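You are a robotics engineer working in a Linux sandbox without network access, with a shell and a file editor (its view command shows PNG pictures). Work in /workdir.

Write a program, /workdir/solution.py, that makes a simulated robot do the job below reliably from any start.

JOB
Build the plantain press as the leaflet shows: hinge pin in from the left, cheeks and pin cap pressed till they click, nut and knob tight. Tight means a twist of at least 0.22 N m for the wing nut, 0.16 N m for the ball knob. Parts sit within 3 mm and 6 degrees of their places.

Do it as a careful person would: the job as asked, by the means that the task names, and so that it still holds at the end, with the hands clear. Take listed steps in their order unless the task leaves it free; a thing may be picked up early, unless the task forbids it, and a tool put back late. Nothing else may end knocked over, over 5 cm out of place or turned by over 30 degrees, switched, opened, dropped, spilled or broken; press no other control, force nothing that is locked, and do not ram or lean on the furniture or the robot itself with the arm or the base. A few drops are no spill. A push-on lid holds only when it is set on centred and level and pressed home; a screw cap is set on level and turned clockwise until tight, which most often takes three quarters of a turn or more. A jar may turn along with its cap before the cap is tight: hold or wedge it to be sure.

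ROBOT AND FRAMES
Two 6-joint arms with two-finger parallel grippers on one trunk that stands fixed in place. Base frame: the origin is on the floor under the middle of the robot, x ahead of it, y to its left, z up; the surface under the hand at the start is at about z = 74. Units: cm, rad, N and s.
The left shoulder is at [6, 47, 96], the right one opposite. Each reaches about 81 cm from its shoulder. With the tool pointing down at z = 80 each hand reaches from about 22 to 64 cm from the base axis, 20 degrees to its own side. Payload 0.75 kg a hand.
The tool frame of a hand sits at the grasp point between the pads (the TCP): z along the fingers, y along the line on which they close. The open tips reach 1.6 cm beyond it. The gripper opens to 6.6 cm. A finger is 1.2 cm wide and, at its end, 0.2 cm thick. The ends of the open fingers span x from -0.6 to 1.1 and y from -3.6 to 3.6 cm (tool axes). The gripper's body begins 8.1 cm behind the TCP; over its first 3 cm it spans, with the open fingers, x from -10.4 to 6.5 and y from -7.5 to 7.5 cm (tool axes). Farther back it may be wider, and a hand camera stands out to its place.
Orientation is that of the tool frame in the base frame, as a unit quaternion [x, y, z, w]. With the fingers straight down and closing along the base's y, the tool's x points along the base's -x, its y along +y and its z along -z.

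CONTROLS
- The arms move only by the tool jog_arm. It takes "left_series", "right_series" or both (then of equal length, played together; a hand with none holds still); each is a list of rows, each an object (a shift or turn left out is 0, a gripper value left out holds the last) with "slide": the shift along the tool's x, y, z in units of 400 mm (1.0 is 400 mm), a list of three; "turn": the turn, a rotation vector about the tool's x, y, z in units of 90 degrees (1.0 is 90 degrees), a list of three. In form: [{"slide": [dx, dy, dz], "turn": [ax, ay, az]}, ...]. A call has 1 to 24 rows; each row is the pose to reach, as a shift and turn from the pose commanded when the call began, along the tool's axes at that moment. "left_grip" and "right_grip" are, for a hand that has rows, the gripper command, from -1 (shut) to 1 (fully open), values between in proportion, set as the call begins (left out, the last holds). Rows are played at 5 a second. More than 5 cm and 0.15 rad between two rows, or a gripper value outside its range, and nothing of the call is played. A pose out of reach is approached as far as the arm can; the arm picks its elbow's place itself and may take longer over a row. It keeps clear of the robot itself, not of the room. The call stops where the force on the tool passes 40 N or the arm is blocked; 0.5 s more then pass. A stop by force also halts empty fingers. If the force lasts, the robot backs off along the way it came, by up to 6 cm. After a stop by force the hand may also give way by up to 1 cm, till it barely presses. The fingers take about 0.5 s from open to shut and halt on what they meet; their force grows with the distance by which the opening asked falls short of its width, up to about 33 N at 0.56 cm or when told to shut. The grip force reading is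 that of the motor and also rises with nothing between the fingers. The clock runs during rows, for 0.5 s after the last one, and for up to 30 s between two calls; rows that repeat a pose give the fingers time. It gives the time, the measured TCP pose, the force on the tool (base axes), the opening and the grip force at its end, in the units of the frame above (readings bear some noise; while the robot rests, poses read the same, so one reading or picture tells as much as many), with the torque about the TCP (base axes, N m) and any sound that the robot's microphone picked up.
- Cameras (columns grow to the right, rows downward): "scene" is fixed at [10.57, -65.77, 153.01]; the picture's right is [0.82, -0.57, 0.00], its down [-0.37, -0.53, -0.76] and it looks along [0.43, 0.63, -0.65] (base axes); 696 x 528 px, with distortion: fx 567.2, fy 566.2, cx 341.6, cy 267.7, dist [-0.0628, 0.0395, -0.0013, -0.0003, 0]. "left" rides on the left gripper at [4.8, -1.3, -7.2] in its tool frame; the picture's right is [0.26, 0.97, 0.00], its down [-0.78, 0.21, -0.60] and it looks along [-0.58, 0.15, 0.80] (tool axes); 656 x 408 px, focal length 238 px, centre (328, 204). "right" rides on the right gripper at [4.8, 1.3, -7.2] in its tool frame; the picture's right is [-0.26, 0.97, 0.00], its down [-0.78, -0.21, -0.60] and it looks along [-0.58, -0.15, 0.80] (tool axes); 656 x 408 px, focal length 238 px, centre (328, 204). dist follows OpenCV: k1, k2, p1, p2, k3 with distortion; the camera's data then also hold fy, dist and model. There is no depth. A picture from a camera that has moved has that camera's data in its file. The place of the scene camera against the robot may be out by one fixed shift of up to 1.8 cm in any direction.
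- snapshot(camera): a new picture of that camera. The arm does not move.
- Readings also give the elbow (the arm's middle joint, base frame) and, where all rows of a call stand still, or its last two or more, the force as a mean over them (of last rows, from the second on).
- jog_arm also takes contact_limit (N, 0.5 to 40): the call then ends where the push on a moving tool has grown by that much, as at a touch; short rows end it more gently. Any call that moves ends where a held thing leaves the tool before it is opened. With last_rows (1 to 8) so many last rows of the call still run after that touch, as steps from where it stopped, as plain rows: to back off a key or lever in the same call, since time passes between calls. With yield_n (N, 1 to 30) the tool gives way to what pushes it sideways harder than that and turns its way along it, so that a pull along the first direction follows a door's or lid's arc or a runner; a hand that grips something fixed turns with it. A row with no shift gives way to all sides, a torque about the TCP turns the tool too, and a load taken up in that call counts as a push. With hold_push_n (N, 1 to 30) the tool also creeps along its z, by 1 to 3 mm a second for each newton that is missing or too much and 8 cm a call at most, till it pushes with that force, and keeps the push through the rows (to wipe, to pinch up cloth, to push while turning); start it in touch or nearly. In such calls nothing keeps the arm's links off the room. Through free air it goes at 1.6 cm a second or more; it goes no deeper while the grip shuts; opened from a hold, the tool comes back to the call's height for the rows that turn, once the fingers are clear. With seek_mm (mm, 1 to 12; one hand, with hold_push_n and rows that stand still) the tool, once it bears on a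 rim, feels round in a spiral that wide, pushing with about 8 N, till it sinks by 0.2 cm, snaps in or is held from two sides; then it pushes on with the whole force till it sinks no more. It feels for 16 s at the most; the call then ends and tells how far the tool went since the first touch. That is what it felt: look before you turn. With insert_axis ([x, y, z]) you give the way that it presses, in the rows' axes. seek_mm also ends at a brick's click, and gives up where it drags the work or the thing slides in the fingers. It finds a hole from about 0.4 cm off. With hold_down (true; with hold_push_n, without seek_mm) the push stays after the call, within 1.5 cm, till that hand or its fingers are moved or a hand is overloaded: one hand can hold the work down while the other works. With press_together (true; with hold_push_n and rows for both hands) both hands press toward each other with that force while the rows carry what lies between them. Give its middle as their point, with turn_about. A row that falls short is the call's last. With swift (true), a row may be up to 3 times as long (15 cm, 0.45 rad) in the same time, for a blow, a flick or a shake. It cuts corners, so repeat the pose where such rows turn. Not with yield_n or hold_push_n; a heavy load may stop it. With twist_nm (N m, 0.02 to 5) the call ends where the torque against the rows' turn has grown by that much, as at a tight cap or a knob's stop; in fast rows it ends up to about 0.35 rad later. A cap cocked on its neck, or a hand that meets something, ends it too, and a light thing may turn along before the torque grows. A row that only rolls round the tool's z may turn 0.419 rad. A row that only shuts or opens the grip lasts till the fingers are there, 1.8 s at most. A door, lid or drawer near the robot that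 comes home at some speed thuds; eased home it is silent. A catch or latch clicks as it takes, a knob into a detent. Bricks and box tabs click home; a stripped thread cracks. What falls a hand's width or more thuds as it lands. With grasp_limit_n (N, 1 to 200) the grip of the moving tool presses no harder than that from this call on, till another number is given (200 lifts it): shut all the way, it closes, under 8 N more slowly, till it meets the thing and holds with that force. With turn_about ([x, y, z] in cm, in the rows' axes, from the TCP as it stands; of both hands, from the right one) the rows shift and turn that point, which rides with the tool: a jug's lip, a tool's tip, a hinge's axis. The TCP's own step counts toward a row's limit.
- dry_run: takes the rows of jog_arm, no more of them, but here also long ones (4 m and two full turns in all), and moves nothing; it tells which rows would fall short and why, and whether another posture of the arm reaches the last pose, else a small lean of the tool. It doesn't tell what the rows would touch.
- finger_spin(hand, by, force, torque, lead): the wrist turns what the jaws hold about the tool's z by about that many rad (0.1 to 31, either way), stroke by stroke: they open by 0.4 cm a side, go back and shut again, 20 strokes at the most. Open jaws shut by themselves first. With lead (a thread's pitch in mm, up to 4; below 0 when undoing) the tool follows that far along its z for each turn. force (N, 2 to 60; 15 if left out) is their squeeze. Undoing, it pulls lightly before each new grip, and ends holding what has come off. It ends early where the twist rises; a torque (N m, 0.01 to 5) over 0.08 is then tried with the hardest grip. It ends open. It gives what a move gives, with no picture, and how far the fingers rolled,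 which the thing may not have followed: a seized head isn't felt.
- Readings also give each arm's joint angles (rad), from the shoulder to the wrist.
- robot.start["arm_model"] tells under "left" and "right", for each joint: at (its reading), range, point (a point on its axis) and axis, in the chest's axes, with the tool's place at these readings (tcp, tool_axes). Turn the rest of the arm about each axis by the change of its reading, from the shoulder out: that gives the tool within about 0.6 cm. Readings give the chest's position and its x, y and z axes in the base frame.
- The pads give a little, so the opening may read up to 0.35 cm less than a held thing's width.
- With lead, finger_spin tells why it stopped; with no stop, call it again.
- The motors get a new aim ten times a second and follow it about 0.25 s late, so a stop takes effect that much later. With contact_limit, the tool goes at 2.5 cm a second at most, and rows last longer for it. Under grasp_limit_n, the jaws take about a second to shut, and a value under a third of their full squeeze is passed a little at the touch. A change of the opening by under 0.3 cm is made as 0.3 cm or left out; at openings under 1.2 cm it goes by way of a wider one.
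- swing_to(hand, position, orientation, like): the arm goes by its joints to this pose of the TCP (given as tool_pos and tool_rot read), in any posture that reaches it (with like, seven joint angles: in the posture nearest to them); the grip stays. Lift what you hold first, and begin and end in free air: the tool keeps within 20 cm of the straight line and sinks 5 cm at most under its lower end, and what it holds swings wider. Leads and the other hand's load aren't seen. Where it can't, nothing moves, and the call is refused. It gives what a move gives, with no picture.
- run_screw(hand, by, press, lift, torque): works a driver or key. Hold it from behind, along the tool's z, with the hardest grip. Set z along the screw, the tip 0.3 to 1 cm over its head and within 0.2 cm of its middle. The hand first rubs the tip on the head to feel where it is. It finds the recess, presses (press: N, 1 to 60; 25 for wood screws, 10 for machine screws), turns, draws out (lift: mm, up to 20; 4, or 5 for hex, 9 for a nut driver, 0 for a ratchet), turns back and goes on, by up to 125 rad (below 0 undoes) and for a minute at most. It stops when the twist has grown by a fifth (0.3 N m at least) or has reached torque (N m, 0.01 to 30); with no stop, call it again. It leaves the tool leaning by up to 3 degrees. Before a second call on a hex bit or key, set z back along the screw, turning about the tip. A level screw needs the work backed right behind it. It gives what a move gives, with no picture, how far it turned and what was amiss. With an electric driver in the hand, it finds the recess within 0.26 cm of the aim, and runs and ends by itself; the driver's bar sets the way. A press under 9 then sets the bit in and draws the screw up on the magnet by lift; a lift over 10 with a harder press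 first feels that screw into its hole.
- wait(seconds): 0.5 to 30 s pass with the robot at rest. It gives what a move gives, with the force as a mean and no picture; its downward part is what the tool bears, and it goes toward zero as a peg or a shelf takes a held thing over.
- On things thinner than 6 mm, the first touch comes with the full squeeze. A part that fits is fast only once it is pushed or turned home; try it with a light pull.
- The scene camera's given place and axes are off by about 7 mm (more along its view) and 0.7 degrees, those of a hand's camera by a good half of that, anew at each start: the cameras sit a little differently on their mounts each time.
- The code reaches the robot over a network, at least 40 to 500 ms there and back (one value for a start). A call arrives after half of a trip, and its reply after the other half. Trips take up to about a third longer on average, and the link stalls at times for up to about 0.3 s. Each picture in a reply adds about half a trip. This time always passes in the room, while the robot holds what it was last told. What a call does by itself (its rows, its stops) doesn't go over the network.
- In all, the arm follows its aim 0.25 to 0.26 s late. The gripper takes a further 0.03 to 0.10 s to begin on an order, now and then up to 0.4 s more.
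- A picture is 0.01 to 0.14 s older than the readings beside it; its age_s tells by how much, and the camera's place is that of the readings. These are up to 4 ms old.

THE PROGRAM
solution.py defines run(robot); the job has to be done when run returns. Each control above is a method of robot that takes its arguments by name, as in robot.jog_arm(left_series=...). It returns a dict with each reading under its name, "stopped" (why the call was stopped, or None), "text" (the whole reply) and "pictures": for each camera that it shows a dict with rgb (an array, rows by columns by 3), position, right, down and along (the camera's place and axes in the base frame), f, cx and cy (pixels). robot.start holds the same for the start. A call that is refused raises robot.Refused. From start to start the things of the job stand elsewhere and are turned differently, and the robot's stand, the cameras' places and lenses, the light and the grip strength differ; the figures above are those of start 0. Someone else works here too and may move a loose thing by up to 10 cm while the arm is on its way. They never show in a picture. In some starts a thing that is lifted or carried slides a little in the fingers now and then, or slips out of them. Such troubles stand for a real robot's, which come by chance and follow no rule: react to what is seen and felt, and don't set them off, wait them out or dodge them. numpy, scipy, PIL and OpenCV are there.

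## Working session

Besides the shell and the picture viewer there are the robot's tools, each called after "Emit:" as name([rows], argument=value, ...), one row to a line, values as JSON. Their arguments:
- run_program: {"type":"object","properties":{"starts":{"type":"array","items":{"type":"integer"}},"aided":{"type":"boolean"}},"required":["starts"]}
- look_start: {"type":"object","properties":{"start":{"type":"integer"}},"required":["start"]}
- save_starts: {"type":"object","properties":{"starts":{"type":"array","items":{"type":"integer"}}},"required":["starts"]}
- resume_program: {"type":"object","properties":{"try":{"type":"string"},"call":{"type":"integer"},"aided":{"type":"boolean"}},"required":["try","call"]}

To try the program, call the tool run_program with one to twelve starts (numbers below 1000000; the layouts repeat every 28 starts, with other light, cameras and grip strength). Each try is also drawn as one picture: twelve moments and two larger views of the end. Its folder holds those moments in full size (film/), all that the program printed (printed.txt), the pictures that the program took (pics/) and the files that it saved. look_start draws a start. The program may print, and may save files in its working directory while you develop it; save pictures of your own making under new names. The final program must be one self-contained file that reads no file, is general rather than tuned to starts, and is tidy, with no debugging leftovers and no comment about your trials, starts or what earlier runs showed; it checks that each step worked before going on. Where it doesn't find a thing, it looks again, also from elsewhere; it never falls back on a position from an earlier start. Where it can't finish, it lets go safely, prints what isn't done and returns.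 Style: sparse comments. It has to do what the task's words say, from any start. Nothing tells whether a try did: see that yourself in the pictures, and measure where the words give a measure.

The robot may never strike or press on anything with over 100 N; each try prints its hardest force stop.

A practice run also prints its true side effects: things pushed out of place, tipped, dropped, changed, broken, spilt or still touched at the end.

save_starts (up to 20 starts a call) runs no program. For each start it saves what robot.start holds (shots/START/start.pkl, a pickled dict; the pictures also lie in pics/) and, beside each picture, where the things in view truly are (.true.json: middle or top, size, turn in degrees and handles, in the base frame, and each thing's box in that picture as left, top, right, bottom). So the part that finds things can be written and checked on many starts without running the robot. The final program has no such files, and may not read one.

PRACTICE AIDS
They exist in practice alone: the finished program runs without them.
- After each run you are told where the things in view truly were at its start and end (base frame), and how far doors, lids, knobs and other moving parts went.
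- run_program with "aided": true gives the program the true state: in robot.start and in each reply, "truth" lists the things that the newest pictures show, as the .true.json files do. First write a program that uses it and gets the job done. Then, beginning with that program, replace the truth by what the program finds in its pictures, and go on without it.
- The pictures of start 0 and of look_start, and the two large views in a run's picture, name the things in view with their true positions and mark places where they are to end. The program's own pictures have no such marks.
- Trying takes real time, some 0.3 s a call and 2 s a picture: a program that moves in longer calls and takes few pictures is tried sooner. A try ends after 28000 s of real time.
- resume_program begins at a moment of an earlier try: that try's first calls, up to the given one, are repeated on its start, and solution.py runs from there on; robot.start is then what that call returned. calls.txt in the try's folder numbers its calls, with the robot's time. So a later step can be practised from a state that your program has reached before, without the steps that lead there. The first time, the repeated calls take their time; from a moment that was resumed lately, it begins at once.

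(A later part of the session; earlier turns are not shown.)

```bash
cd /workdir && wc -l src/*.py && cat build.sh && cat m5.py && cat sub.py && cat src/g_job.py
```

```text
  124 src/a_geom.py
   94 src/b_models.py
  246 src/c_vision.py
  229 src/d_arm.py
  179 src/e_scene.py
   82 src/f_plan.py
  740 src/g_job.py
 1694 total
#!/bin/bash
# usage: build.sh [main file [run checkpoint]]   (no argument: final program)
cd /workdir
if [ -n "$1" ]; then
  cat src/[a-y]_*.py dbg.py $1 > solution.py
  if [ -n "$2" ]; then python3 - "$2" "$3" <<'P'
import sys,glob,pickle,zlib,base64
f=glob.glob(f'/workdir/runs/{sys.argv[1]}*/ck_{sys.argv[2]}.pkl')[-1];b=open(f,'rb').read()
open('/workdir/solution.py','a').write('\nCHECKPOINT = %r\n'%base64.b64encode(zlib.compress(b)).decode())
print(f.split('/')[-2],'call',pickle.loads(b)[0])
P
  else echo 'CHECKPOINT = None' >> solution.py; fi
else cat src/[a-y]_*.py | grep -v '^ *\(note\|checkpoint\)(' > solution.py; fi
python3 -m py_compile solution.py
[ -n "$4" ] && echo "FROM = '$4'" >> solution.py; true
def main(robot):
    if CHECKPOINT: S=restore(robot,Job);skip=FROM
    else: S=Job(robot);skip=None
    if 'PREP' in globals(): exec(PREP)
    for name,step,part in S.steps():
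        if name==skip: skip=None
        if skip: continue
        if not S.persist(step,part): note('GAVE UP',name);break
        checkpoint(S,name);note('DONE',name)
        if name==globals().get('UNTIL'): break
def sub(f,*pairs):
    s=open('/workdir/'+f).read()
    for a,b in zip(pairs[::2],pairs[1::2]):
        assert s.count(a)==1,(f,a,s.count(a))
        s=s.replace(a,b)
    open('/workdir/'+f,'w').write(s)
def between_(f,a,b,new):
    s=open('/workdir/'+f).read();i=s.index(a);j=s.index(b,i) if b else len(s)
    open('/workdir/'+f,'w').write(s[:i]+new+s[j:])


def spins(axis, angles):
    return [turn(axis, a) for a in angles]


AS_IS, TWOFOLD, SQUARE, ROUND = (spins('z', range(0, 360, step)) for step in (360, 180, 90, 20))
SWIVELS = (0, 5, -5, 11, -11, 19, -19)
FOOT, PIN_END = (0, 0, 0), (0, -7.9, 0)
PITCH, SPIN_OPENING = 0.125, 5.6
LEVER_REST = shift(-10.2, 4.8, 2.45) @ turn('z', 90)
TORQUES = {'nut': 0.36, 'knob': 0.28}
ON_LEVER = ('lever', 'punch', 'washer', 'nut', 'knob')
# Part: hand, point to pinch, width there, heading of the hand, turns that leave it alike, the way it goes in,
# how far from its seat it is let go, and the rims on that way: how far from the seat each is met, and by which point.
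Handling = namedtuple('Handling', 'side point width yaw turns way short rims')
HANDLING = {
    'right cheek': Handling('left', (0, 0, 5.0), 1.4, 0, TWOFOLD, DOWNWARD, 0.2, [(1.5, FOOT)]),
    'left cheek': Handling('left', (0, 0, 5.0), 1.4, 0, TWOFOLD, DOWNWARD, 0.2, [(1.5, FOOT)]),
    'cup': Handling('left', (0, 0, 1.5), 5.8, 0, ROUND, DOWNWARD, 0, [(0.6, FOOT)]),
    'stop': Handling('left', (0, 0, 2.9), 2.2, 0, ROUND, DOWNWARD, 0, [(1.3, FOOT)]),
    'punch': Handling('left', (0, 0, 3.75), 1.2, 0, SQUARE, DOWNWARD, 0, [(1.4, FOOT)]),
    'lever': Handling('left', (-0.3, 0, 0.8), 3.6, 0, AS_IS, DOWNWARD, 0, [(4.3, FOOT), (3.0, (7.5, 0, 0)), (1.8, FOOT)]),
    'pin': Handling('left', (0, 0.8, -0.1), 1.8, -90, spins('y', range(-30, 31, 10)), (0, -1, 0), 0.3,
                    [(7.9, PIN_END), (6.4, FOOT), (2.7, FOOT)]),
    'cap': Handling('right', (0, -0.9, 0.17), 2.0, 90, spins('y', range(-30, 31, 10)), (0, 1, 0), 0.4, [(1.1, FOOT)]),
    'washer': Handling('right', (0, 0, 0.25), 2.7, 0, ROUND, DOWNWARD, 0.7, [(2.0, FOOT)]),
    'nut': Handling('right', (0, 0, 0.85), 1.7, 90, TWOFOLD, DOWNWARD, 0.9, [(1.5, FOOT)]),
    'knob': Handling('right', (0, 0, 2.75), 3.7, 0, ROUND, DOWNWARD, 0.9, [(1.6, FOOT)]),
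}
# Where a part that has fallen over is pinched, if not at its usual point.
WAISTS = {'punch': (0, 0, 2.25), 'nut': (0, 0, 1.65), 'knob': (0, 0, 3.15)}
# Hand: the face on the hinge's axis that it pushes, and its heading, lean, opening and pushing point for that.
Pushing = namedtuple('Pushing', 'face yaw tilt width point')
PUSHING = {'left': Pushing((8.5, 4.5, 6.9), -90, 45, 0, np.array([-0.6, 0, 1.6])),
           'right': Pushing((8.5, -5.5, 7.0), 90, 20, 0.6, np.array([-0.85, 0, -0.4]))}
# Where to try next when a part misses its hole: along the camera's line of sight, and across it.
MISSES = [(0, 0), (0, 0), (0.14, 0), (-0.14, 0), (0, 0.12), (0, -0.12), (0.28, 0), (-0.28, 0)]
VIEWPOINTS = [(50, 27, 100, 15, 5), (42, 14, 102, 10, 10), (54, 38, 100, 0, 10), (34, 24, 100, 30, -10)]


def fallen(pose):
    return pose[2, 2] < 0.75


def footprint_gap(place, others):
    base = np.c_[outline(box(24, 12, (0.5, 0.6), 'green'), 13)[:, :2], np.full(13 * 12, 0.5)]
    return distance(carry(flat(*place), base), others)


class Job(Scene):
    def park(self, arm):
        s = 1 if arm is self.left else -1
        self.travel(arm, hand(34, 38 * s, 98, -15 * s))

    def clear_way(self, arm):
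        other = self.other(arm)
        if abs(other.pose[1, 3]) < 33 and not other.busy:
            self.park(other)

    def travel(self, arm, goal):
        if norm((goal - arm.pose)[:2, 3]) < 4 and angle(inv(goal) @ arm.pose) < 15:
            arm.move(goal)
        else:
            arm.move(*waypoints(arm, raised(arm, arm.pose), raised(arm, goal)), goal)

    def see(self, arm, holder, view=None, loose=()):
        pose = self.look(arm, holder, view, loose)
        if pose is None:
            raise Trouble(f'the {holder} is not to be seen')
        return pose

    def hunt(self, arm, holder):
        s = 1 if arm is self.left else -1
        for x, y, z, yaw, tilt in VIEWPOINTS:
            self.travel(arm, hand(x, s * y, z, -s * yaw, tilt))
            if self.look(arm, holder) is not None:
                note(holder, self.state[self.slots(holder)])
                return
        raise Trouble(f'the {holder} is nowhere to be seen')

    def survey(self):
        for arm, s in ((self.right, -1), (self.left, 1)):
            arm.take_over()
            arm.move(hand(40, s * 30, 98, -s * 10, -5))
            self.calibrate(arm)
            arm.grip(FULL_OPENING, 1)
        self.hunt(self.right, 'lever board')
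        self.park(self.right)
        self.hunt(self.left, 'press board')
        self.hunt(self.left, 'base')

    def next_drag(self, goal_x):
        """The next short shift of the base between the boards, toward where both hands reach it."""
        x, y, yaw = self.state[self.slots('base')]
        boards = sum((box(25, 24, (-9, 9), 'oak').at(self.pose(b)) for b in HOLDERS[1:]), Shape())
        dx = max(goal_x - x, -5.0)

        def cost(dy):
            gaps = [footprint_gap((x + s * dx, y + dy, yaw), boards) for s in (1, 1.7)]
            return sum(max(2.0 - g, 0) ** 2 for g in gaps) + 0.5 * abs(y + dy - 6) + 0.1 * dy ** 2

        return np.array([dx, min(np.linspace(-0.4, 0.4, 9) * dx, key=cost), 0])

    def draw_base_near(self):
        """Hooks the shut fingers into the round recess and pulls."""
        arm, tip = self.left, np.array([0.6, 0, 1.55])

        def hook(place):
            lean = shift(*place) @ turn('x', -15)
            return within_reach(arm, [lean @ hand(0, 0, 0, 0, tilt) @ shift(*-tip) for tilt in range(-6, 42, 2)])

        def recess(height, x=0.0):
            return carry(base, [1, 0, height]) + [x, 0, 0]

        base = self.pose('base')
        goal_x = TRUNK_FRONT + 5.5 - carry(turn('z', heading(base)), SHAPES['base'].corners())[:, 0].min()
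        arm.grip(0)
        self.travel(arm, pulled_in(arm, hook(recess(12))))
        for height in (5.5, 3.2, 1.3):
            base = self.see(arm, 'base')
            arm.move(hook(recess(height, -0.9)), pace=0.8, free=height > 3)
        for _ in range(30):
            base = self.see(arm, 'base')
            step = self.next_drag(goal_x)
            note('drag', dg(base)[[0, 1, 5]], step, carry(inv(base) @ arm.pose, tip))
            if step[0] > -1.0 or carry(inv(base) @ arm.pose, tip)[2] > 2.4:
                break
            along = step / norm(step)
            free, wall, end = (arm.joints(hook(recess(1.35) + s), arm.q) for s in (0.6 * along, 1.5 * along, 1.7 * along + step))
            pull = along * min(17, 6.2 / norm(arm.forward(wall)[1][:3] @ (arm.leaning(wall, along) - arm.leaning(wall, 0 * along))))
            stroke = [(0, 0.4), (0, 0.8)] + [(s, 1) for s in np.linspace(0, 1, 15)] + [(1, 1), (1, 0.6), (0.9, 0.2)]
            arm.play([arm.leaning(free, 4 * DOWNWARD)] * 3
                     + [arm.leaning(wall + s * (end - wall), k * pull + DOWNWARD) for s, k in stroke])
            self.state[self.slots('base')[:2]] = (carry(arm.pose, tip) - 1.3 * along - base[:3, 0])[:2]
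            self.unsure('base', 0.7, 2)
        arm.move(shift(x=0.6) @ arm.pose, shift(0.6, 0, 10) @ arm.pose, pace=1.5, free=False)
        if self.see(arm, 'base')[0, 3] > goal_x + 2:
            raise Trouble('the base has not come near')
        note('base', self.state[self.slots('base')])

    def seat_of(self, part):
        if part in HOSTS:
            host, point = HOSTS[part]
            return shift(*carry(self.sits[host][1], point))
        return shift(*PARTS[part][2])

    def off_seat(self, part):
        """How far the part still has to go, and how far it is off that line."""
        miss = (self.seat_of(part) - inv(self.pose('base')) @ self.whereabouts(part))[:3, 3]
        return miss @ HANDLING[part].way, norm(np.cross(miss, HANDLING[part].way))

    def place_of(self, part):
        return self.pose('base') @ self.seat_of(part)

    def release_of(self, part):
        return self.place_of(part) @ shift(*np.multiply(HANDLING[part].way, -HANDLING[part].short))

    def obstacles(self, part, near):
        solids = self.things([part]) + ROOM
        return Shape(s for s in solids.solids if (s[0] @ np.r_[near, 1]).max() < 18)

    def best_turn(self, arm, part, pose, grip, width, turns):
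        """The strain and the turn of a round or square part with which the hand comes at it most easily."""
        points, obstacles = gripper(arm, width), self.obstacles(part, pose[:3, 3])
        return min(((strain(arm, pose @ T @ grip, points, obstacles), T) for T in turns), key=lambda t: t[0])

    def above_floor(self, pose, grip):
        """The grip, raised as far as the fingertips need to stay off what the part lies on."""
        tips = carry(pose @ grip, fingers(1, (0,)).corners())
        lift = self.floor(carry(pose @ grip, [PINCH])[:, :2])[0] + 0.05 - tips[:, 2].min()
        return inv(pose) @ shift(z=max(lift, 0)) @ pose @ grip

    def plan_grip(self, arm, part, place):
        """The hand's pose on the part that suits both picking and placing, and the strain of picking it so."""
        how, pose, options = HANDLING[part], self.whereabouts(part), []
        for tilt in range(0 if how.way is DOWNWARD else 16, 45, 4):
            grip = self.above_floor(pose, grip_pose(how.point, how.yaw, tilt))
            first, T = self.best_turn(arm, part, pose, grip, min(how.width + 1.6, FULL_OPENING), how.turns)
            second, _ = self.best_turn(arm, part, place, grip, how.width + 0.8, ROUND if part == 'nut' else how.turns)
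            options.append((first + second + (tilt / 30) ** 2, T @ grip, first, tilt, second))
        best = min(options, key=lambda t: t[0])
        note('grip', part, *best[2:])
        return best[1:3]

    def free_spot(self, *arms):
        """A place on the bare table that is handy for these arms."""
        def cost(point):
            gap = min(norm(np.maximum(abs(carry(inv(self.pose(h)), point)) - SHAPES[h].corners().max(0), 0)[:2]) for h in HOLDERS)
            return max(9 - gap, 0) ** 2 + 0.1 * abs(point[1]) + max(0.3 * (norm((point - a.points[1])[:2]) - 38) for a in arms) ** 2

        return min((np.array([x, y, TABLE]) for x in range(28, 53, 2) for y in range(-44, 61, 2)), key=cost)

    def plan_rest(self, arm, part, spot, grip, width, tilt):
        """How to put a part down at a spot, as upright as the hand can turn it: the strain and the pose.
        Given the tilt at which it was taken, it may also be laid down as it lay, with a better heading."""
        how, options, obstacles = HANDLING[part], [], self.obstacles(part, spot)
        upright, points = np.degrees(np.arctan2(-grip[2, 0], -grip[2, 2])), gripper(arm, min(width + 1.6, FULL_OPENING))
        for lean in {np.clip(upright, -most, most) for most in range(36, 73, 6)} | {upright if tilt is None else tilt}:
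            for yaw in range(0, 360, 20):
                rest = shift(*spot) @ laid_down(part, hand(0, 0, 0, yaw, lean) @ inv(grip))
                cost = 14 if lean == tilt != upright else 0.5 * abs(upright - lean)
                if fallen(rest) or how.way is not DOWNWARD:
                    cost += 2 * askew(getattr(self, how.side), spot, rest[:3, :3] @ ((0, 0, 1) if fallen(rest) else how.way))
                options.append((cost + strain(arm, rest @ grip, points, obstacles), rest))
        return min(options, key=lambda t: t[0])

    def plan_turning(self, part, at_once):
        """For a part that lies awkwardly: the arm, grip, width and tilt with which it is best put right."""
        pose, owner, options = self.whereabouts(part), getattr(self, HANDLING[part].side), []
        spots = {arm: self.free_spot(arm, owner) for arm in (self.left, self.right)}
        point = carry(pose, (WAISTS.get(part) if fallen(pose) else None) or HANDLING[part].point)
        lying = abs(pose[2, 2]) < 0.7
        toward = np.degrees(np.angle(complex(*pose[:2, 2 if lying else 0])))
        for yaw in toward + np.arange(0, 360, 180 if lying else 30 if HANDLING[part].turns is ROUND else 90):
            width = np.ptp(carry(turn('z', -yaw) @ pose, SHAPES[part].corners())[:, 1])
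            for tilt in range(-42, 50, 7) if width < 6.1 else ():
                grip = self.above_floor(pose, inv(pose) @ grip_pose(point, yaw, tilt) @ shift(z=0.3))
                for arm in spots:
                    cost = self.best_turn(arm, part, pose, grip, min(width + 1.6, FULL_OPENING), AS_IS)[0]
                    options.append((cost + 10 * (arm is not owner), arm, grip, width, tilt))
        best = np.inf, None
        for cost, arm, grip, width, tilt in sorted(options, key=lambda t: t[0]):
            if cost < min(best[0], 70):
                plan = grip, width, None if at_once else tilt
                best = min(best, (cost + self.plan_rest(arm, part, spots[arm], *plan)[0], (arm, *plan)), key=lambda t: t[0])
        if best[1] is None:
            raise Lost(f'the {part} lies out of reach', part, pose)
        note('turning', part, best[0], best[1][0].side, dg(pose @ best[1][1]), *best[1][2:])
        return best[1]

    def find(self, arm, part, view=None, least=0.3):
        """Looks at the part where it last sat."""
        holder, seat = self.sits[part]
        view = view or self.snap(arm)
        riders = [p for p in self.load(holder) if p == part or part == 'lever' and p in ON_LEVER and part in self.home]
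        under = self.look(arm, holder, view, riders)
        under = self.pose(holder) if under is None else under
        if part in self.home:
            near, far = spreads((0.06, 0.1, 0.01), (0.1, 0.1, 1.2)), spreads((0.15, 0.4, 0.01), (0.1, 0.1, 4))
< truncated lines 284-464 >
...d=True)
            note('down', err(arm, self.place_of(part) @ turned @ inv(arm.in_hand), point), arm.force)
        except Trouble:
            arm.move(shift(*((start - arm.pose)[:3, 3] @ way) * way) @ arm.pose, pace=0.5, free=False)
            raise

    def pass_rim(self, arm, goal, turned, rim, point, inside):
        """Gets a point of the held part past the mouth of a hole, rim short of the seat. Returns the goal as last seen."""
        def short(distance):
            return shift(*aside - distance * way) @ goal

        def tip():
            return carry(arm.in_hand, point)

        def to_go():
            return (carry(goal, tip()) - carry(arm.pose, tip())) @ way

        how = HANDLING[arm.held]
        way, upright = self.pose('base')[:3, :3] @ how.way, how.way is DOWNWARD
        for attempt, miss in enumerate(MISSES):
            depth = np.cross(way, np.cross((arm.pose @ arm.mount)[:3, 2], way))
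            aside = (miss[0] * depth + miss[1] * np.cross(way, depth)) / norm(depth)
            # Downward, the shoulder alone makes the last move, for joints that stick don't keep in step.
            slant = arm.swings(tip())[:, 1] if upright else way
            stroke, slant = np.eye(6)[1] / (slant @ way), slant / (slant @ way)
            arm.move(shift(*-0.25 * slant) @ short(rim + 0.05), pace=0.4, free=not (inside or attempt))
            goal = self.aim_part(arm, turned, entered=inside)
            arm.settle(shift(*-0.25 * slant) @ short(rim), tip(), slant, 0.05 if upright else 0.08)
            note('over', rim, err(arm, goal, point))
            if upright:
                arm.creep(stroke * (to_go() - rim + 0.45))
            else:
                arm.move(short(rim - 0.5), pace=0.2, free=False)
            goal = self.aim_part(arm, turned, entered=inside)
            note('probe', err(arm, goal, point), arm.force)
            if to_go() > rim - 0.17:
                arm.stir(tip(), carry(short(0), tip()), way, 2 + inside, 0.3)
                goal = self.aim_part(arm, turned, entered=inside)
                note('stir', err(arm, goal, point), arm.force)
            if to_go() < rim - 0.17:
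                return shift(*aside) @ goal
            arm.move(shift(*-0.5 * way) @ arm.pose, pace=0.4, free=False)
            goal = self.aim_part(arm, turned, entered=inside)
        raise Trouble(f'the {arm.held} does not go in')

    def let_go(self, arm):
        part, pose = arm.held, arm.pose @ arm.in_hand
        arm.held, self.sits[part] = None, ('base', inv(self.pose('base')) @ pose)
        arm.grip(min(arm.width + 1.0, FULL_OPENING))
        if part == 'washer':
            self.sits[part] = 'base', self.seat_of(part)
        clear = carry(pose, SHAPES[part].corners())[:, 2].max() - carry(arm.pose, FINGERTIP)[2]
        arm.move(pulled_in(arm, shift(z=clear + 1.5) @ arm.pose), pace=0.8)
        self.find(arm, part)

    def seated(self, part):
        """Notes that a part is home; the punch and the lever have some play there."""
        seat, sits = self.seat_of(part), self.sits[part][1]
        if part in ON_LEVER:
            seat = shift(*sits[:2, 3], seat[2, 3]) @ turn('z', heading(sits))
        self.sits[part] = 'base', seat
        self.home.add(part)

    def in_place(self, part):
        if part not in self.sits or fallen(self.sits[part][1]):
            return False
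        to_go, aside = self.off_seat(part)
        return abs(to_go) < HANDLING[part].short + 0.45 and aside < 0.45

    def clicked(self):
        return 'snap' in self.left.heard + self.right.heard

    def mount(self, part):
        arm = getattr(self, HANDLING[part].side)
        if part == 'lever' and part in self.load('lever board'):
            self.overlook(self.right, self.pose('base')[:3, 3], [16])
            self.take(self.right, part, *self.prepare(self.right, part, self.pose('base') @ LEVER_REST))
        if self.right.held == 'lever':
            self.lay_lever(self.right)
        hold = None if arm.held else self.prepare(arm, part, self.release_of(part))
        if part == 'cap' and not self.left.busy:
            self.touch(self.left)
            self.seated('pin')
        if hold:
            self.take(arm, part, *hold)
        checkpoint(self, 'got ' + part)
        self.insert(arm, part)
        for force in (8, 12, 16):
            if part == 'cap' and not self.clicked():
                self.squeeze(force)
        self.let_go(arm)
        if not self.in_place(part):
            raise Trouble(f'the {part} is not in its place')

    def press_cheek(self, part):
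        arm = self.left
        arm.grip(0)
        top = self.see(arm, 'base') @ self.seat_of(part) @ shift(z=8.0)
        top = within_reach(arm, [top @ hand(0, 0, 0, 0, tilt) @ shift(*-FINGERTIP) for tilt in range(0, 40, 2)])
        arm.move(shift(z=0.5) @ top, pace=0.5)
        arm.settle(shift(z=0.5) @ top, FINGERTIP, DOWNWARD, 0.1)
        arm.move(top, pace=0.2, free=False)
        q = arm.q
        for force in range(16, 70, 8):
            if self.clicked() or arm.play([arm.leaning(q, k * force * DOWNWARD) for k in (0.8, 0.9, 1, 1)]):
                break
            note('press', force, arm.force, dg(inv(top) @ arm.pose))
        arm.move(shift(z=2) @ top, pace=1.0)
        if not self.clicked():
            raise Trouble(f'the {part} has not clicked')

    def off_hinge(self, arm):
        """Where the hand's pushing point is, from the middle of the face that it is to push."""
        how = PUSHING[arm.side]
        return carry(inv(self.pose('base')) @ arm.pose, how.point) - how.face

    def touch(self, arm):
        """Lays the fingers against the pin's head or the cap."""
        def pose(distance):
            bearing = turn('z', how.yaw) @ hand(-distance, 0, 0, 0, how.tilt) @ shift(*-how.point)
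            return base @ shift(*how.face) @ turn('y', -lean) @ bearing

        how, base = PUSHING[arm.side], self.pose('base')
        way = base[:3, :3] @ turn('z', how.yaw)[:3, 0]
        for lean in range(0, 40, 5):
            if arm.stretch(pose(0)) < REACH - 2:
                break
        arm.grip(how.width)
        self.travel(arm, pulled_in(arm, shift(z=4) @ pose(2.0)))
        arm.move(pose(1.4), pace=1.0)
        base = self.see(arm, 'base')
        arm.settle(pose(0.8), how.point, way, 0.1)
        arm.move(pose(0), pace=0.25, free=False)
        arm.play([arm.leaning(arm.q, force * way) for force in (2, 4, 5, 5, 3, 2)])
        arm.busy = True
        self.see(arm, 'base')
        note('touch', arm.side, arm.force, self.off_hinge(arm))

    def back_off(self, arm):
        if arm.busy:
            away = np.sign(PUSHING[arm.side].face[1]) * self.pose('base')[:3, 1]
            arm.busy = False
            arm.move(shift(*1.8 * away) @ arm.pose, shift(*2.2 * away) @ shift(z=4) @ arm.pose, pace=1.0, free=False)

    def squeeze(self, force):
        """The hands push toward each other along the hinge, for a moment."""
        way = self.pose('base')[:3, 1]
        pulse = np.maximum(force - np.array([30, 20, 10, 0, 0, 10, 20, 30, 40]), 2)
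        poses = {arm: [arm.forward(arm.leaning(arm.q, f * s * way))[0] for f in pulse]
                 for arm, s in ((self.left, -1), (self.right, 1))}
        reply = self.robot.jog_arm(**{arm.side + '_series': arm.rows(rows) for arm, rows in poses.items()})
        for arm, rows in poses.items():
            arm.after(reply, rows[-1])
        note('squeeze', force, self.off_hinge(self.left), self.off_hinge(self.right))

    def press_cap(self):
        """One hand bears on the pin's head, the other on the cap."""
        for force in (18, 22, 25, 28, 31, 34, 36, 36):
            if self.clicked():
                break
            for arm in (self.left, self.right):
                if not arm.busy or norm(self.off_hinge(arm)) > 0.6:
                    self.back_off(arm)
                    self.touch(arm)
            self.squeeze(force)
        self.back_off(self.right)
        self.back_off(self.left)
        if not self.clicked():
            raise Trouble('the cap has not clicked')

    def screw_down(self, part, torque):
        """Spins a part that sits on its stud, half a turn to each grip, and tightens it to this torque."""
        arm, how = self.left, HANDLING[part]
        self.clear_way(arm)
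        grip = shift(z=how.point[2] - 0.1) @ hand(0, 0, 0, how.yaw) @ shift(z=-PINCH[2])
        pose = self.pose('base') @ self.sits[part][1]
        grip = self.best_turn(arm, part, pose, grip, SPIN_OPENING, how.turns)[1] @ grip
        arm.grip(SPIN_OPENING, 1)
        self.travel(arm, shift(z=8) @ pose @ grip)
        for height in (3.5, 0):
            pose, sits = self.find(arm, part), self.sits[part][1]
            above = max((sits - self.seat_of(part))[2, 3], 0)
            seat = pose @ inv(sits) @ shift(*sits[:3, 3] + above * DOWNWARD) @ turn('z', heading(sits))
            arm.move(shift(z=above + height) @ seat @ grip, pace=0.8)
        arm.settle(shift(z=above) @ seat @ grip, (0, 0, PINCH[2]), DOWNWARD, 0.09)
        note('above', above, dg(inv(seat @ grip) @ arm.pose))
        lowest = arm.joints(seat @ grip, arm.q)
        rise = arm.joints(shift(z=1) @ seat @ grip, lowest) - lowest
        lead, turned, drags, step, excess = 0.6 * np.eye(6)[1] * arm.slack[1, 1], 0, [0.1], 60, 0

        def roll(degrees, wait, **options):
            wanted = lowest + rise * max(above - PITCH * turned / 360, 0)
            arm.roll(np.r_[(wanted + arm.slack[:, 0] + lead)[:5], arm.q[5]], degrees, wait, **options)
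            return wanted - arm.q

        arm.grip(0)
        while turned < 360 * (above / PITCH + 3) and excess < torque:
            if arm.q[5] < (-1.4 if step == 60 else -2.6):
                lead = np.clip(lead + 0.6 * roll(-180, 2, **arm.opening(SPIN_OPENING)), -arm.slack[:, 1], arm.slack[:, 1])
                note('back', turned, (arm.pose - seat @ grip)[2, 3] - max(above - PITCH * turned / 360, 0), carry(inv(seat) @ arm.pose, (0, 0, 1.2))[:2], np.array(drags[-3:]))
                roll(0, 3, **arm.opening(0))
            before = arm.q[5]
            roll(step, 1, twist_nm=0.15)
            turned += np.degrees(before - arm.q[5])
            excess = arm.moment[2] - np.median(drags)
            if excess > 0.1:
                note('tighten', turned, step, arm.moment[2], excess, arm.width, np.degrees(arm.q[5]))
                step = np.clip(70 * (torque - excess), 5, 15)
            else:
                step = min(2 * step, 60)
                drags.append(arm.moment[2])
        checkpoint(self, 'spun ' + part)
        arm.play([arm.q + arm.slack[:, 0]] * 2)
        self.sits[part] = 'base', self.seat_of(part) @ turn('z', heading(inv(self.pose('base')) @ arm.pose @ inv(grip)))
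        arm.grip(SPIN_OPENING)
        arm.move(shift(z=4.5) @ arm.pose, pace=1.2)
        self.find_lever()
        self.find(arm, part)
        if excess < torque or (self.sits[part][1] - self.seat_of(part))[2, 3] > 0.25:
            raise Trouble(f'the {part} is not tight')

    def find_lever(self):
        """Looks along the lever from over its free end; returns how far that end is off the middle."""
        arm = self.left
        self.travel(arm, self.pose('base') @ hand(-9, 0, 19, 0, 0))
        self.find(arm, 'lever')
        return (self.seat_of('knob') - shift(*PARTS['knob'][2]))[1, 3]

    def straighten_lever(self):
        """Tightening swings the lever aside within its play; fingers that shut about the knob's place bring it back."""
        arm = self.left
        grip = shift(*PARTS['knob'][2]) @ hand(0, 0, 2.7) @ shift(*-PINCH)
        arm.grip(FULL_OPENING, 1)
        for _ in range(4):
            aside = self.find_lever()
            note('aside', aside)
            if abs(aside) < 0.15:
                return
            arm.move(shift(z=3) @ self.pose('base') @ grip, pace=1.2)
            goal = self.see(arm, 'base', None, ON_LEVER) @ grip
            arm.move(goal, pace=0.8)
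            arm.settle(goal, PINCH, DOWNWARD, 0.05)
            arm.grip(3.4, 5)
            arm.grip(FULL_OPENING)
            arm.move(shift(z=4) @ goal, pace=1.2)
            back = shift(8.5) @ turn('z', np.degrees(aside / 19.3)) @ shift(-8.5)
            self.sits.update({part: ('base', back @ self.sits[part][1]) for part in ON_LEVER})
        raise Trouble('the lever stays askew')

    def fit(self, part):
        for stray in list(self.lost):
            self.locate(stray)
        if not self.in_place(part):
            self.mount(part)
            checkpoint(self, 'in ' + part)
        if 'cheek' in part:
            self.press_cheek(part)
        elif part == 'cap':
            self.press_cap()
        elif part in TORQUES:
            self.screw_down(part, TORQUES[part])
        if part != 'pin':
            self.seated(part)

    def withdraw(self):
        for arm in (self.right, self.left):
            self.back_off(arm)
            self.park(arm)

    def empty_hands(self):
        for arm in (self.left, self.right):
            if arm.held == 'lever':
                self.lay_lever(arm)
            elif arm.held:
                self.put_down(arm)
        self.withdraw()

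    def regroup(self, regrip):
        """After a mishap, both hands draw back and look afresh."""
        for arm in (self.left, self.right):
            arm.take_over()
        self.withdraw()
        if regrip:
            self.empty_hands()
        if 'base' in self.found and not self.lost and not self.left.held:
            self.left.grip(FULL_OPENING, 1)
            self.hunt(self.left, 'base')

    def persist(self, step, part=None):
        for attempt in range(6):
            try:
                if attempt:
                    self.regroup(attempt % 2 == 0)
                step(*[part] if part else [])
                return True
            except (Trouble, ValueError, self.robot.Refused) as trouble:
                print(f'Trouble: {trouble}')
                if isinstance(trouble, Lost) and trouble.part not in self.home:
                    self.sits.pop(trouble.part, None)
                    self.lost[trouble.part] = trouble.pose
                note('TROUBLE' if isinstance(trouble, Trouble) else traceback.format_exc(), trouble)
                checkpoint(self, f'trouble {part} {attempt}')
        return False

    def steps(self):
        return ([('finding the things', self.survey, None), ('drawing the base near', self.draw_base_near, None)]
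                + [(part, self.fit, part) for part in PARTS]
                + [('straightening the lever', self.straighten_lever, None), ('clearing the hands', self.withdraw, None)])


def run(robot):
    job = Job(robot)
    steps = job.steps()
    while steps and job.persist(*steps[0][1:]):
        steps.pop(0)
    if steps:
        job.persist(job.empty_hands)
        print('Not done:', ', '.join(name for name, _, _ in steps))
    else:
        print('The press is built.')
```

```bash
cd /workdir && cat src/e_scene.py src/f_plan.py
```

```text
class Scene:
    """Where things are. A Kalman filter holds both arms' offsets and the places of the base and the boards."""

    def __init__(self, robot):
        self.robot = robot
        self.left, self.right = Arm(robot, 'left'), Arm(robot, 'right')
        self.state = np.zeros(18 + 3 * len(HOLDERS))
        self.left.fix, self.right.fix = self.state[:9], self.state[9:18]
        arm = np.r_[np.radians([1.2, 0.7, 0.7, 3.5, 2.5, 2.5]), 0.4, 0.4, 0.3]
        self.doubt = np.diag(np.r_[arm, arm, np.ones(3 * len(HOLDERS))] ** 2)
        self.found, self.home, self.lost = set(), set(), {}
        self.sits = {part: (board, shift(*place)) for part, (board, place, _) in PARTS.items()}

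    def other(self, arm):
        return self.left if arm is self.right else self.right

    def slots(self, holder):
        return 18 + 3 * HOLDERS.index(holder) + np.arange(3)

    def pose(self, holder):
        return flat(*self.state[self.slots(holder)])

    def unsure(self, holder, length, degrees):
        i = self.slots(holder)
        self.doubt[i, i] += np.array([length, length, degrees]) ** 2

    def whereabouts(self, part):
        holder, seat = self.sits[part]
        return self.pose(holder) @ seat

    def load(self, holder):
        return [part for part, (on, _) in self.sits.items() if on == holder]

    def shape(self, holder, without=()):
        parts = [SHAPES[part].at(self.sits[part][1]) for part in self.load(holder) if part not in without]
        return sum(parts, Shape() if holder in without else SHAPES[holder])

    def snap(self, arm):
        picture = self.robot.snapshot(camera=arm.side)['pictures'][arm.side]
        return View(picture, arm.grey)

    def things(self, without=()):
        return sum((self.shape(h, without).at(self.pose(h)) for h in self.found), Shape())

    def surroundings(self, arm, without=()):
        """What the hand's camera should see, in its own frame."""
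        near, other = fingers(arm.width), self.other(arm)
        if norm((other.pose - arm.pose)[:3, 3]) < 25:
            near += fingers(other.width).at(inv(arm.pose) @ other.pose)
        if arm.held and arm.held not in without:
            near += SHAPES[arm.held].at(arm.in_hand)
        return near.at(inv(arm.mount)) + self.things(without).at(inv(arm.pose @ arm.mount))

    def calibrate(self, arm):
        """Finds the camera's place on the hand from the outline of the fingers."""
        given, fits = inv(arm.mount), []
        for opening in (2.5, 4.5, 3.5, 5.5, 3.0, 4.0):
            arm.grip(opening)
            view = self.snap(arm)
            view.grey = arm.grey = table_tone(view.rgb)
            blades, knuckles, roots = (fingers(arm.width, (piece,)) for piece in range(3))
            tries = []
            for depth in np.arange(-1.5, 1.6, 0.5):
                pose = view.fit(blades, given @ shift(z=depth), spreads((0.5, 0.5, 0.05), 0.2), Shape(), 32)[0]
                tries.append(view.fit(blades + knuckles, given, spreads(0.6, 0.3), roots.at(pose), 16, pose))
            pose = max(tries, key=lambda t: t[1])[0]
            pose, share, _ = view.fit(blades + knuckles, given, spreads(0.6, 0.3), roots.at(pose), 6, pose)
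            note('calibrate', share, dg(inv(given) @ pose))
            for other in fits:
                if share > 0.9 - 0.05 * len(fits) and norm(untwist(inv(other) @ pose)[:3]) < 0.08:
                    arm.mount = inv(between(other, pose, 0.5))
                    return
            fits.append(pose)
        raise Trouble(f'the {arm.side} camera does not show its fingers clearly')

    def match(self, arm, view, holder, place, extra, reach, loose=()):
        """Fits a holder that is expected at place. Returns the share of its edges found
        and a function that enters the result in the filter."""
        slots = np.r_[np.arange(9) + 9 * (arm is self.right), self.slots(holder)]

        def predict(v):
            return inv(arm.true_pose(arm.q, v[:9]) @ twist(v[12:]) @ arm.mount) @ flat(*v[9:12])

        values = np.r_[arm.fix, place, np.zeros(6)]
        prior = predict(values)
        slopes = np.stack([untwist(inv(prior) @ predict(values + 1e-4 * e)) / 1e-4 for e in np.eye(18)], 1)
        H = np.zeros((6, len(self.state)))
        H[:, slots] = slopes[:, :12]
        doubt = self.doubt.copy()
        doubt[slots[9:], slots[9:]] += np.array([extra[0], extra[0], extra[1]]) ** 2
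        spread = H @ doubt @ H.T + slopes[:, 12:] @ spreads(0.08, 0.3) @ slopes[:, 12:].T
        others = self.surroundings(arm, [thing for thing in [holder] + self.load(holder) if thing not in loose])
        pose, share, left = view.fit(self.shape(holder, loose), prior, spread, others, reach, fewest=2 * reach + 10 * extra[0])

        def accept():
            gain = doubt @ H.T @ inv(spread)
            self.state[slots[9:]] = place
            self.state += gain @ untwist(inv(prior) @ pose)
            self.doubt = doubt - gain @ (spread - left) @ gain.T
            self.found.add(holder)
            return arm.pose @ arm.mount @ pose

        return share, accept

    def search(self, arm, view, holder):
        shape, tries = self.shape(holder), []
        yaws, turns = (range(-90, 90, 4), (0,)) if holder == 'base' else (range(-45, 45, 4), (0, 90, 180, 270))
        for x, y, yaw in view.candidates(arm.pose @ arm.mount, shape, fingers(arm.width).at(inv(arm.mount)), yaws, 3):
            if any((norm(self.state[self.slots(h)[:2]] - (x, y)) < 14) != (h == holder) for h in self.found):
                continue
            for more in turns:
                share, accept = self.match(arm, view, holder, (x, y, yaw + more), (3, 6), 16)
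                tries.append((share - 0.02 * (more > 0), accept))
        share, accept = max(tries, key=lambda t: t[0], default=(0, None))
        note('search', holder, share)
        return (share - 0.1, accept) if share > 0.7 else (0, None)

    def look(self, arm, holder, view=None, loose=()):
        """The holder's pose as this hand sees it now, or None. Loose parts on it don't count."""
        view, tries = view or self.snap(arm), []
        if holder in self.found:
            for extra, reach, enough in (((0.1, 0.4), 10, 0.6), ((1.0, 4), 30, 0.85)):
                share, accept = self.match(arm, view, holder, self.state[self.slots(holder)].copy(), extra, reach, loose)
                note('look', holder, share)
                if share > enough:
                    return accept()
                tries.append((share + 0.1 * (not tries) * (share > 0.4), accept))
        share, accept = max(tries + [self.search(arm, view, holder)], key=lambda t: t[0])
        return accept() if share > 0.45 else None

    def sight(self, arm, view, part, prior, spread, reach=8, fewest=8):
        """Fits one part near the pose prior. Returns its pose and the share of its edges found."""
        camera, others = arm.pose @ arm.mount, self.surroundings(arm, [part])
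        pose, share, _ = view.fit(SHAPES[part], inv(camera) @ prior, spread, others, reach, step=2, fewest=fewest)
        return camera @ pose, share

    def nearest(self, point):
        return min(self.found, key=lambda holder: norm((point - self.pose(holder)[:3, 3])[:2]))

    def floor(self, xy):
        """Height of the table, board or base at these places."""
        heights = np.full(len(xy), TABLE)
        for holder in self.found:
            inside = abs(carry(inv(self.pose(holder)), np.c_[xy, heights])[:, :2]) < SHAPES[holder].corners()[:, :2].max(0)
            heights[inside.all(1)] = TABLE + (2.4 if holder == 'base' else 1.2)
        return heights

    def spots(self, scans, part, centre, radius, guesses):
        """Likely poses of a stray part, at the guesses or anywhere round centre, with their scores."""
        cell, view, rests = scans[0].cell, scans[0].view, attitudes(part, 30)
        xy = np.mgrid[-radius:radius:cell, -radius:radius:cell].reshape(2, -1).T + centre[:2]
        places = np.c_[xy, self.floor(xy)]
        if 'lever' in self.home:
            places = np.r_[places, carry(self.whereabouts('lever'), np.mgrid[-13:9:cell, -1.5:1.6:cell, 2.2:3].reshape(3, -1).T)]
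        places = places[view.inside(view.pixels(carry(inv(scans[0].camera), places))) & (places[:, 0] > TRUNK_FRONT)]
        found = [(score + 0.1, pose) for score, pose in rank(scans, guesses, cell * lattice(2))]
        for patch in np.unique(places // 8, axis=0):
            near = places[(places // 8 == patch).all(1)]
            found.append(rank(scans, [shift(*near.mean(0)) @ rest for rest in rests], near - near.mean(0))[0])
        return best_first(found)

    def study(self, scans, part, centre, guesses):
        """The score and pose of a stray part that close pictures show near centre. It may lean any way, but seldom does."""
        def likely(score, pose):
            axis = pose[:3, 1 if part in ('pin', 'cap') else 2]
            return score - 0.3 * abs(axis[2]) * norm(axis[:2]), pose

        centre, picks = middle(part, self.spots(scans, part, centre, 4, guesses)[0][1]), []
        poses = [shift(*centre - middle(part, rest)) @ rest for rest in attitudes(part, 18)]
        for _, pose in best_first(likely(*t) for t in rank(scans, poses, scans[0].cell * lattice(4))):
            if len(picks) < 10 and all(angle(inv(pose) @ pick) > 25 for pick in picks):
                picks.append(pose)
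        fits = [refine(scans, pose) for pose in guesses if norm(middle(part, pose) - centre) < 2]
        fits = [(score + 0.06, pose) for score, pose in fits] + [refine(scans, pose) for pose in picks]
        note('study', *['%.2f %s' % (s, T[:3, 1 if part in ('pin', 'cap') else 2].round(1)) for s, T in fits[:6]])
        score, pose = best_first(likely(*t) for t in fits)[0]
        gap = carry(pose, SHAPES[part].corners())[:, 2].min() - self.floor(centre[None, :2])[0]
        return score, shift(z=-gap * (abs(gap) < 0.4)) @ pose


PINCH = np.array([0.33, 0.0, 1.2])
FINGERTIP = np.array([0.34, 0.0, 1.52])
DOWNWARD = np.array([0.0, 0.0, -1.0])
REACH = 59.3
SPARE = np.array([0.2, 0.09, 0.2, 0.2, 0.2, 0.2])
SAFE_HEIGHT = TABLE + 19
ROOM = box((0, TRUNK_FRONT), 150, (TABLE, TABLE + 9), 'black') + box((0, 95), (76, 90), (TABLE, TABLE + 60), 'white')


def outline(shape, count=5):
    ends = np.concatenate([s[1] for s in shape.solids])
    return np.concatenate([ends[:, 0] + s * (ends[:, 1] - ends[:, 0]) for s in np.linspace(0, 1, count)])


def skin(*spans):
    """Points all over the faces of a box."""
    points = np.stack(np.meshgrid(*[np.linspace(a, b, int((b - a) / 1.6) + 2) for a, b in spans]), -1).reshape(-1, 3)
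    return points[(points[..., None] == spans).any((1, 2))]


def gripper(arm, width):
    """Points on the outside of the hand, in the tool's frame."""
    return np.r_[outline(fingers(width, (0,)), 8), outline(fingers(width, (2,)), 3),
                 skin((-3, 3), (-7.5, 7.5), (-11, -8.1)), skin((-10.4, -3), (-2.5, 2.5), (-15, -8.4)),
                 carry(arm.mount, skin((-1.6, 1.6), (-1.6, 1.6), (-2.8, 0.1)))]


def distance(points, shape):
    """Roughly how far the points stay from the shape, 3 cm at most."""
    return min([(points @ s[0][:, :3].T + s[0][:, 3]).max(1).min() for s in shape.solids] + [3.0])


def pulled_in(arm, goal):
    toward = (arm.points[1] - carry(goal, [0, 0, -20])) * [1, 1, 0]
    while arm.stretch(goal) > REACH - 0.5:
        goal = shift(*0.3 * toward / norm(toward)) @ goal
    return goal


def within_reach(arm, poses):
    return next((T for T in poses if arm.stretch(shift(z=2) @ T) < REACH - 0.7), poses[-1])


def raised(arm, pose):
    return pulled_in(arm, shift(z=max(SAFE_HEIGHT - pose[2, 3], 0)) @ pose)


def waypoints(arm, start, end):
    """Poses on the straight way from start to end, turned the way round that the wrist's joints allow."""
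    first, last, poses = arm.posture(start), arm.posture(end), []
    count = int(abs(last - first)[3:].max() / 0.9) + 1
    for s in np.arange(1, count) / count:
        pose = arm.forward(first + s * (last - first))[0]
        pose[:3, 3] = (start + s * (end - start))[:3, 3]
        poses.append(pulled_in(arm, pose))
    return [start, *poses, end]


def askew(arm, point, direction):
    """How far a direction at this point is off the line from the shoulder, as a cost."""
    return (np.degrees(np.angle(complex(*direction[:2]) / complex(*(point - arm.points[1])[:2]))) / 70) ** 2


def strain(arm, goal, points, obstacles):
    """How awkward it is to come down to this pose and to leave it upward."""
    stretch = max(arm.stretch(goal), arm.stretch(shift(z=3.5) @ goal))
    if stretch > REACH:
        return 100 + stretch
    points = carry(goal, points)
    room = min(distance(np.r_[points, points + [0, 0, 2], points + [0, 0, 5]], obstacles),
               points[:, 2].min() - TABLE + 0.5)
    q, (low, high) = np.array([arm.posture(goal), arm.posture(shift(z=12) @ goal)]), arm.limits.T
    margin = min(((q - low) / SPARE).min(), ((high - q) / SPARE).min(), (np.pi - abs(q[1] - q[0]).max()) / 1.2)
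    snags = sum(norm((goal - T)[:3, 3]) < 5 and angle(inv(T) @ goal) < 18 for T in arm.snags)
    return (40 * snags + 0.25 * max(stretch - 55, 0) ** 2 + 6 * max(1.2 - room, 0) ** 2 + 100 * max(0.1 - room, 0)
            + askew(arm, goal[:3, 3], -goal[:3, 0]) + 60 * max(1 - margin, 0) + 40 * max(0.3 - q[0, 4], 0))


def grip_pose(point, yaw=0.0, tilt=0.0, roll=0.0):
    return shift(*point) @ turn('z', yaw) @ turn('x', roll) @ hand(0, 0, 0, 0, tilt) @ shift(*-PINCH)
```

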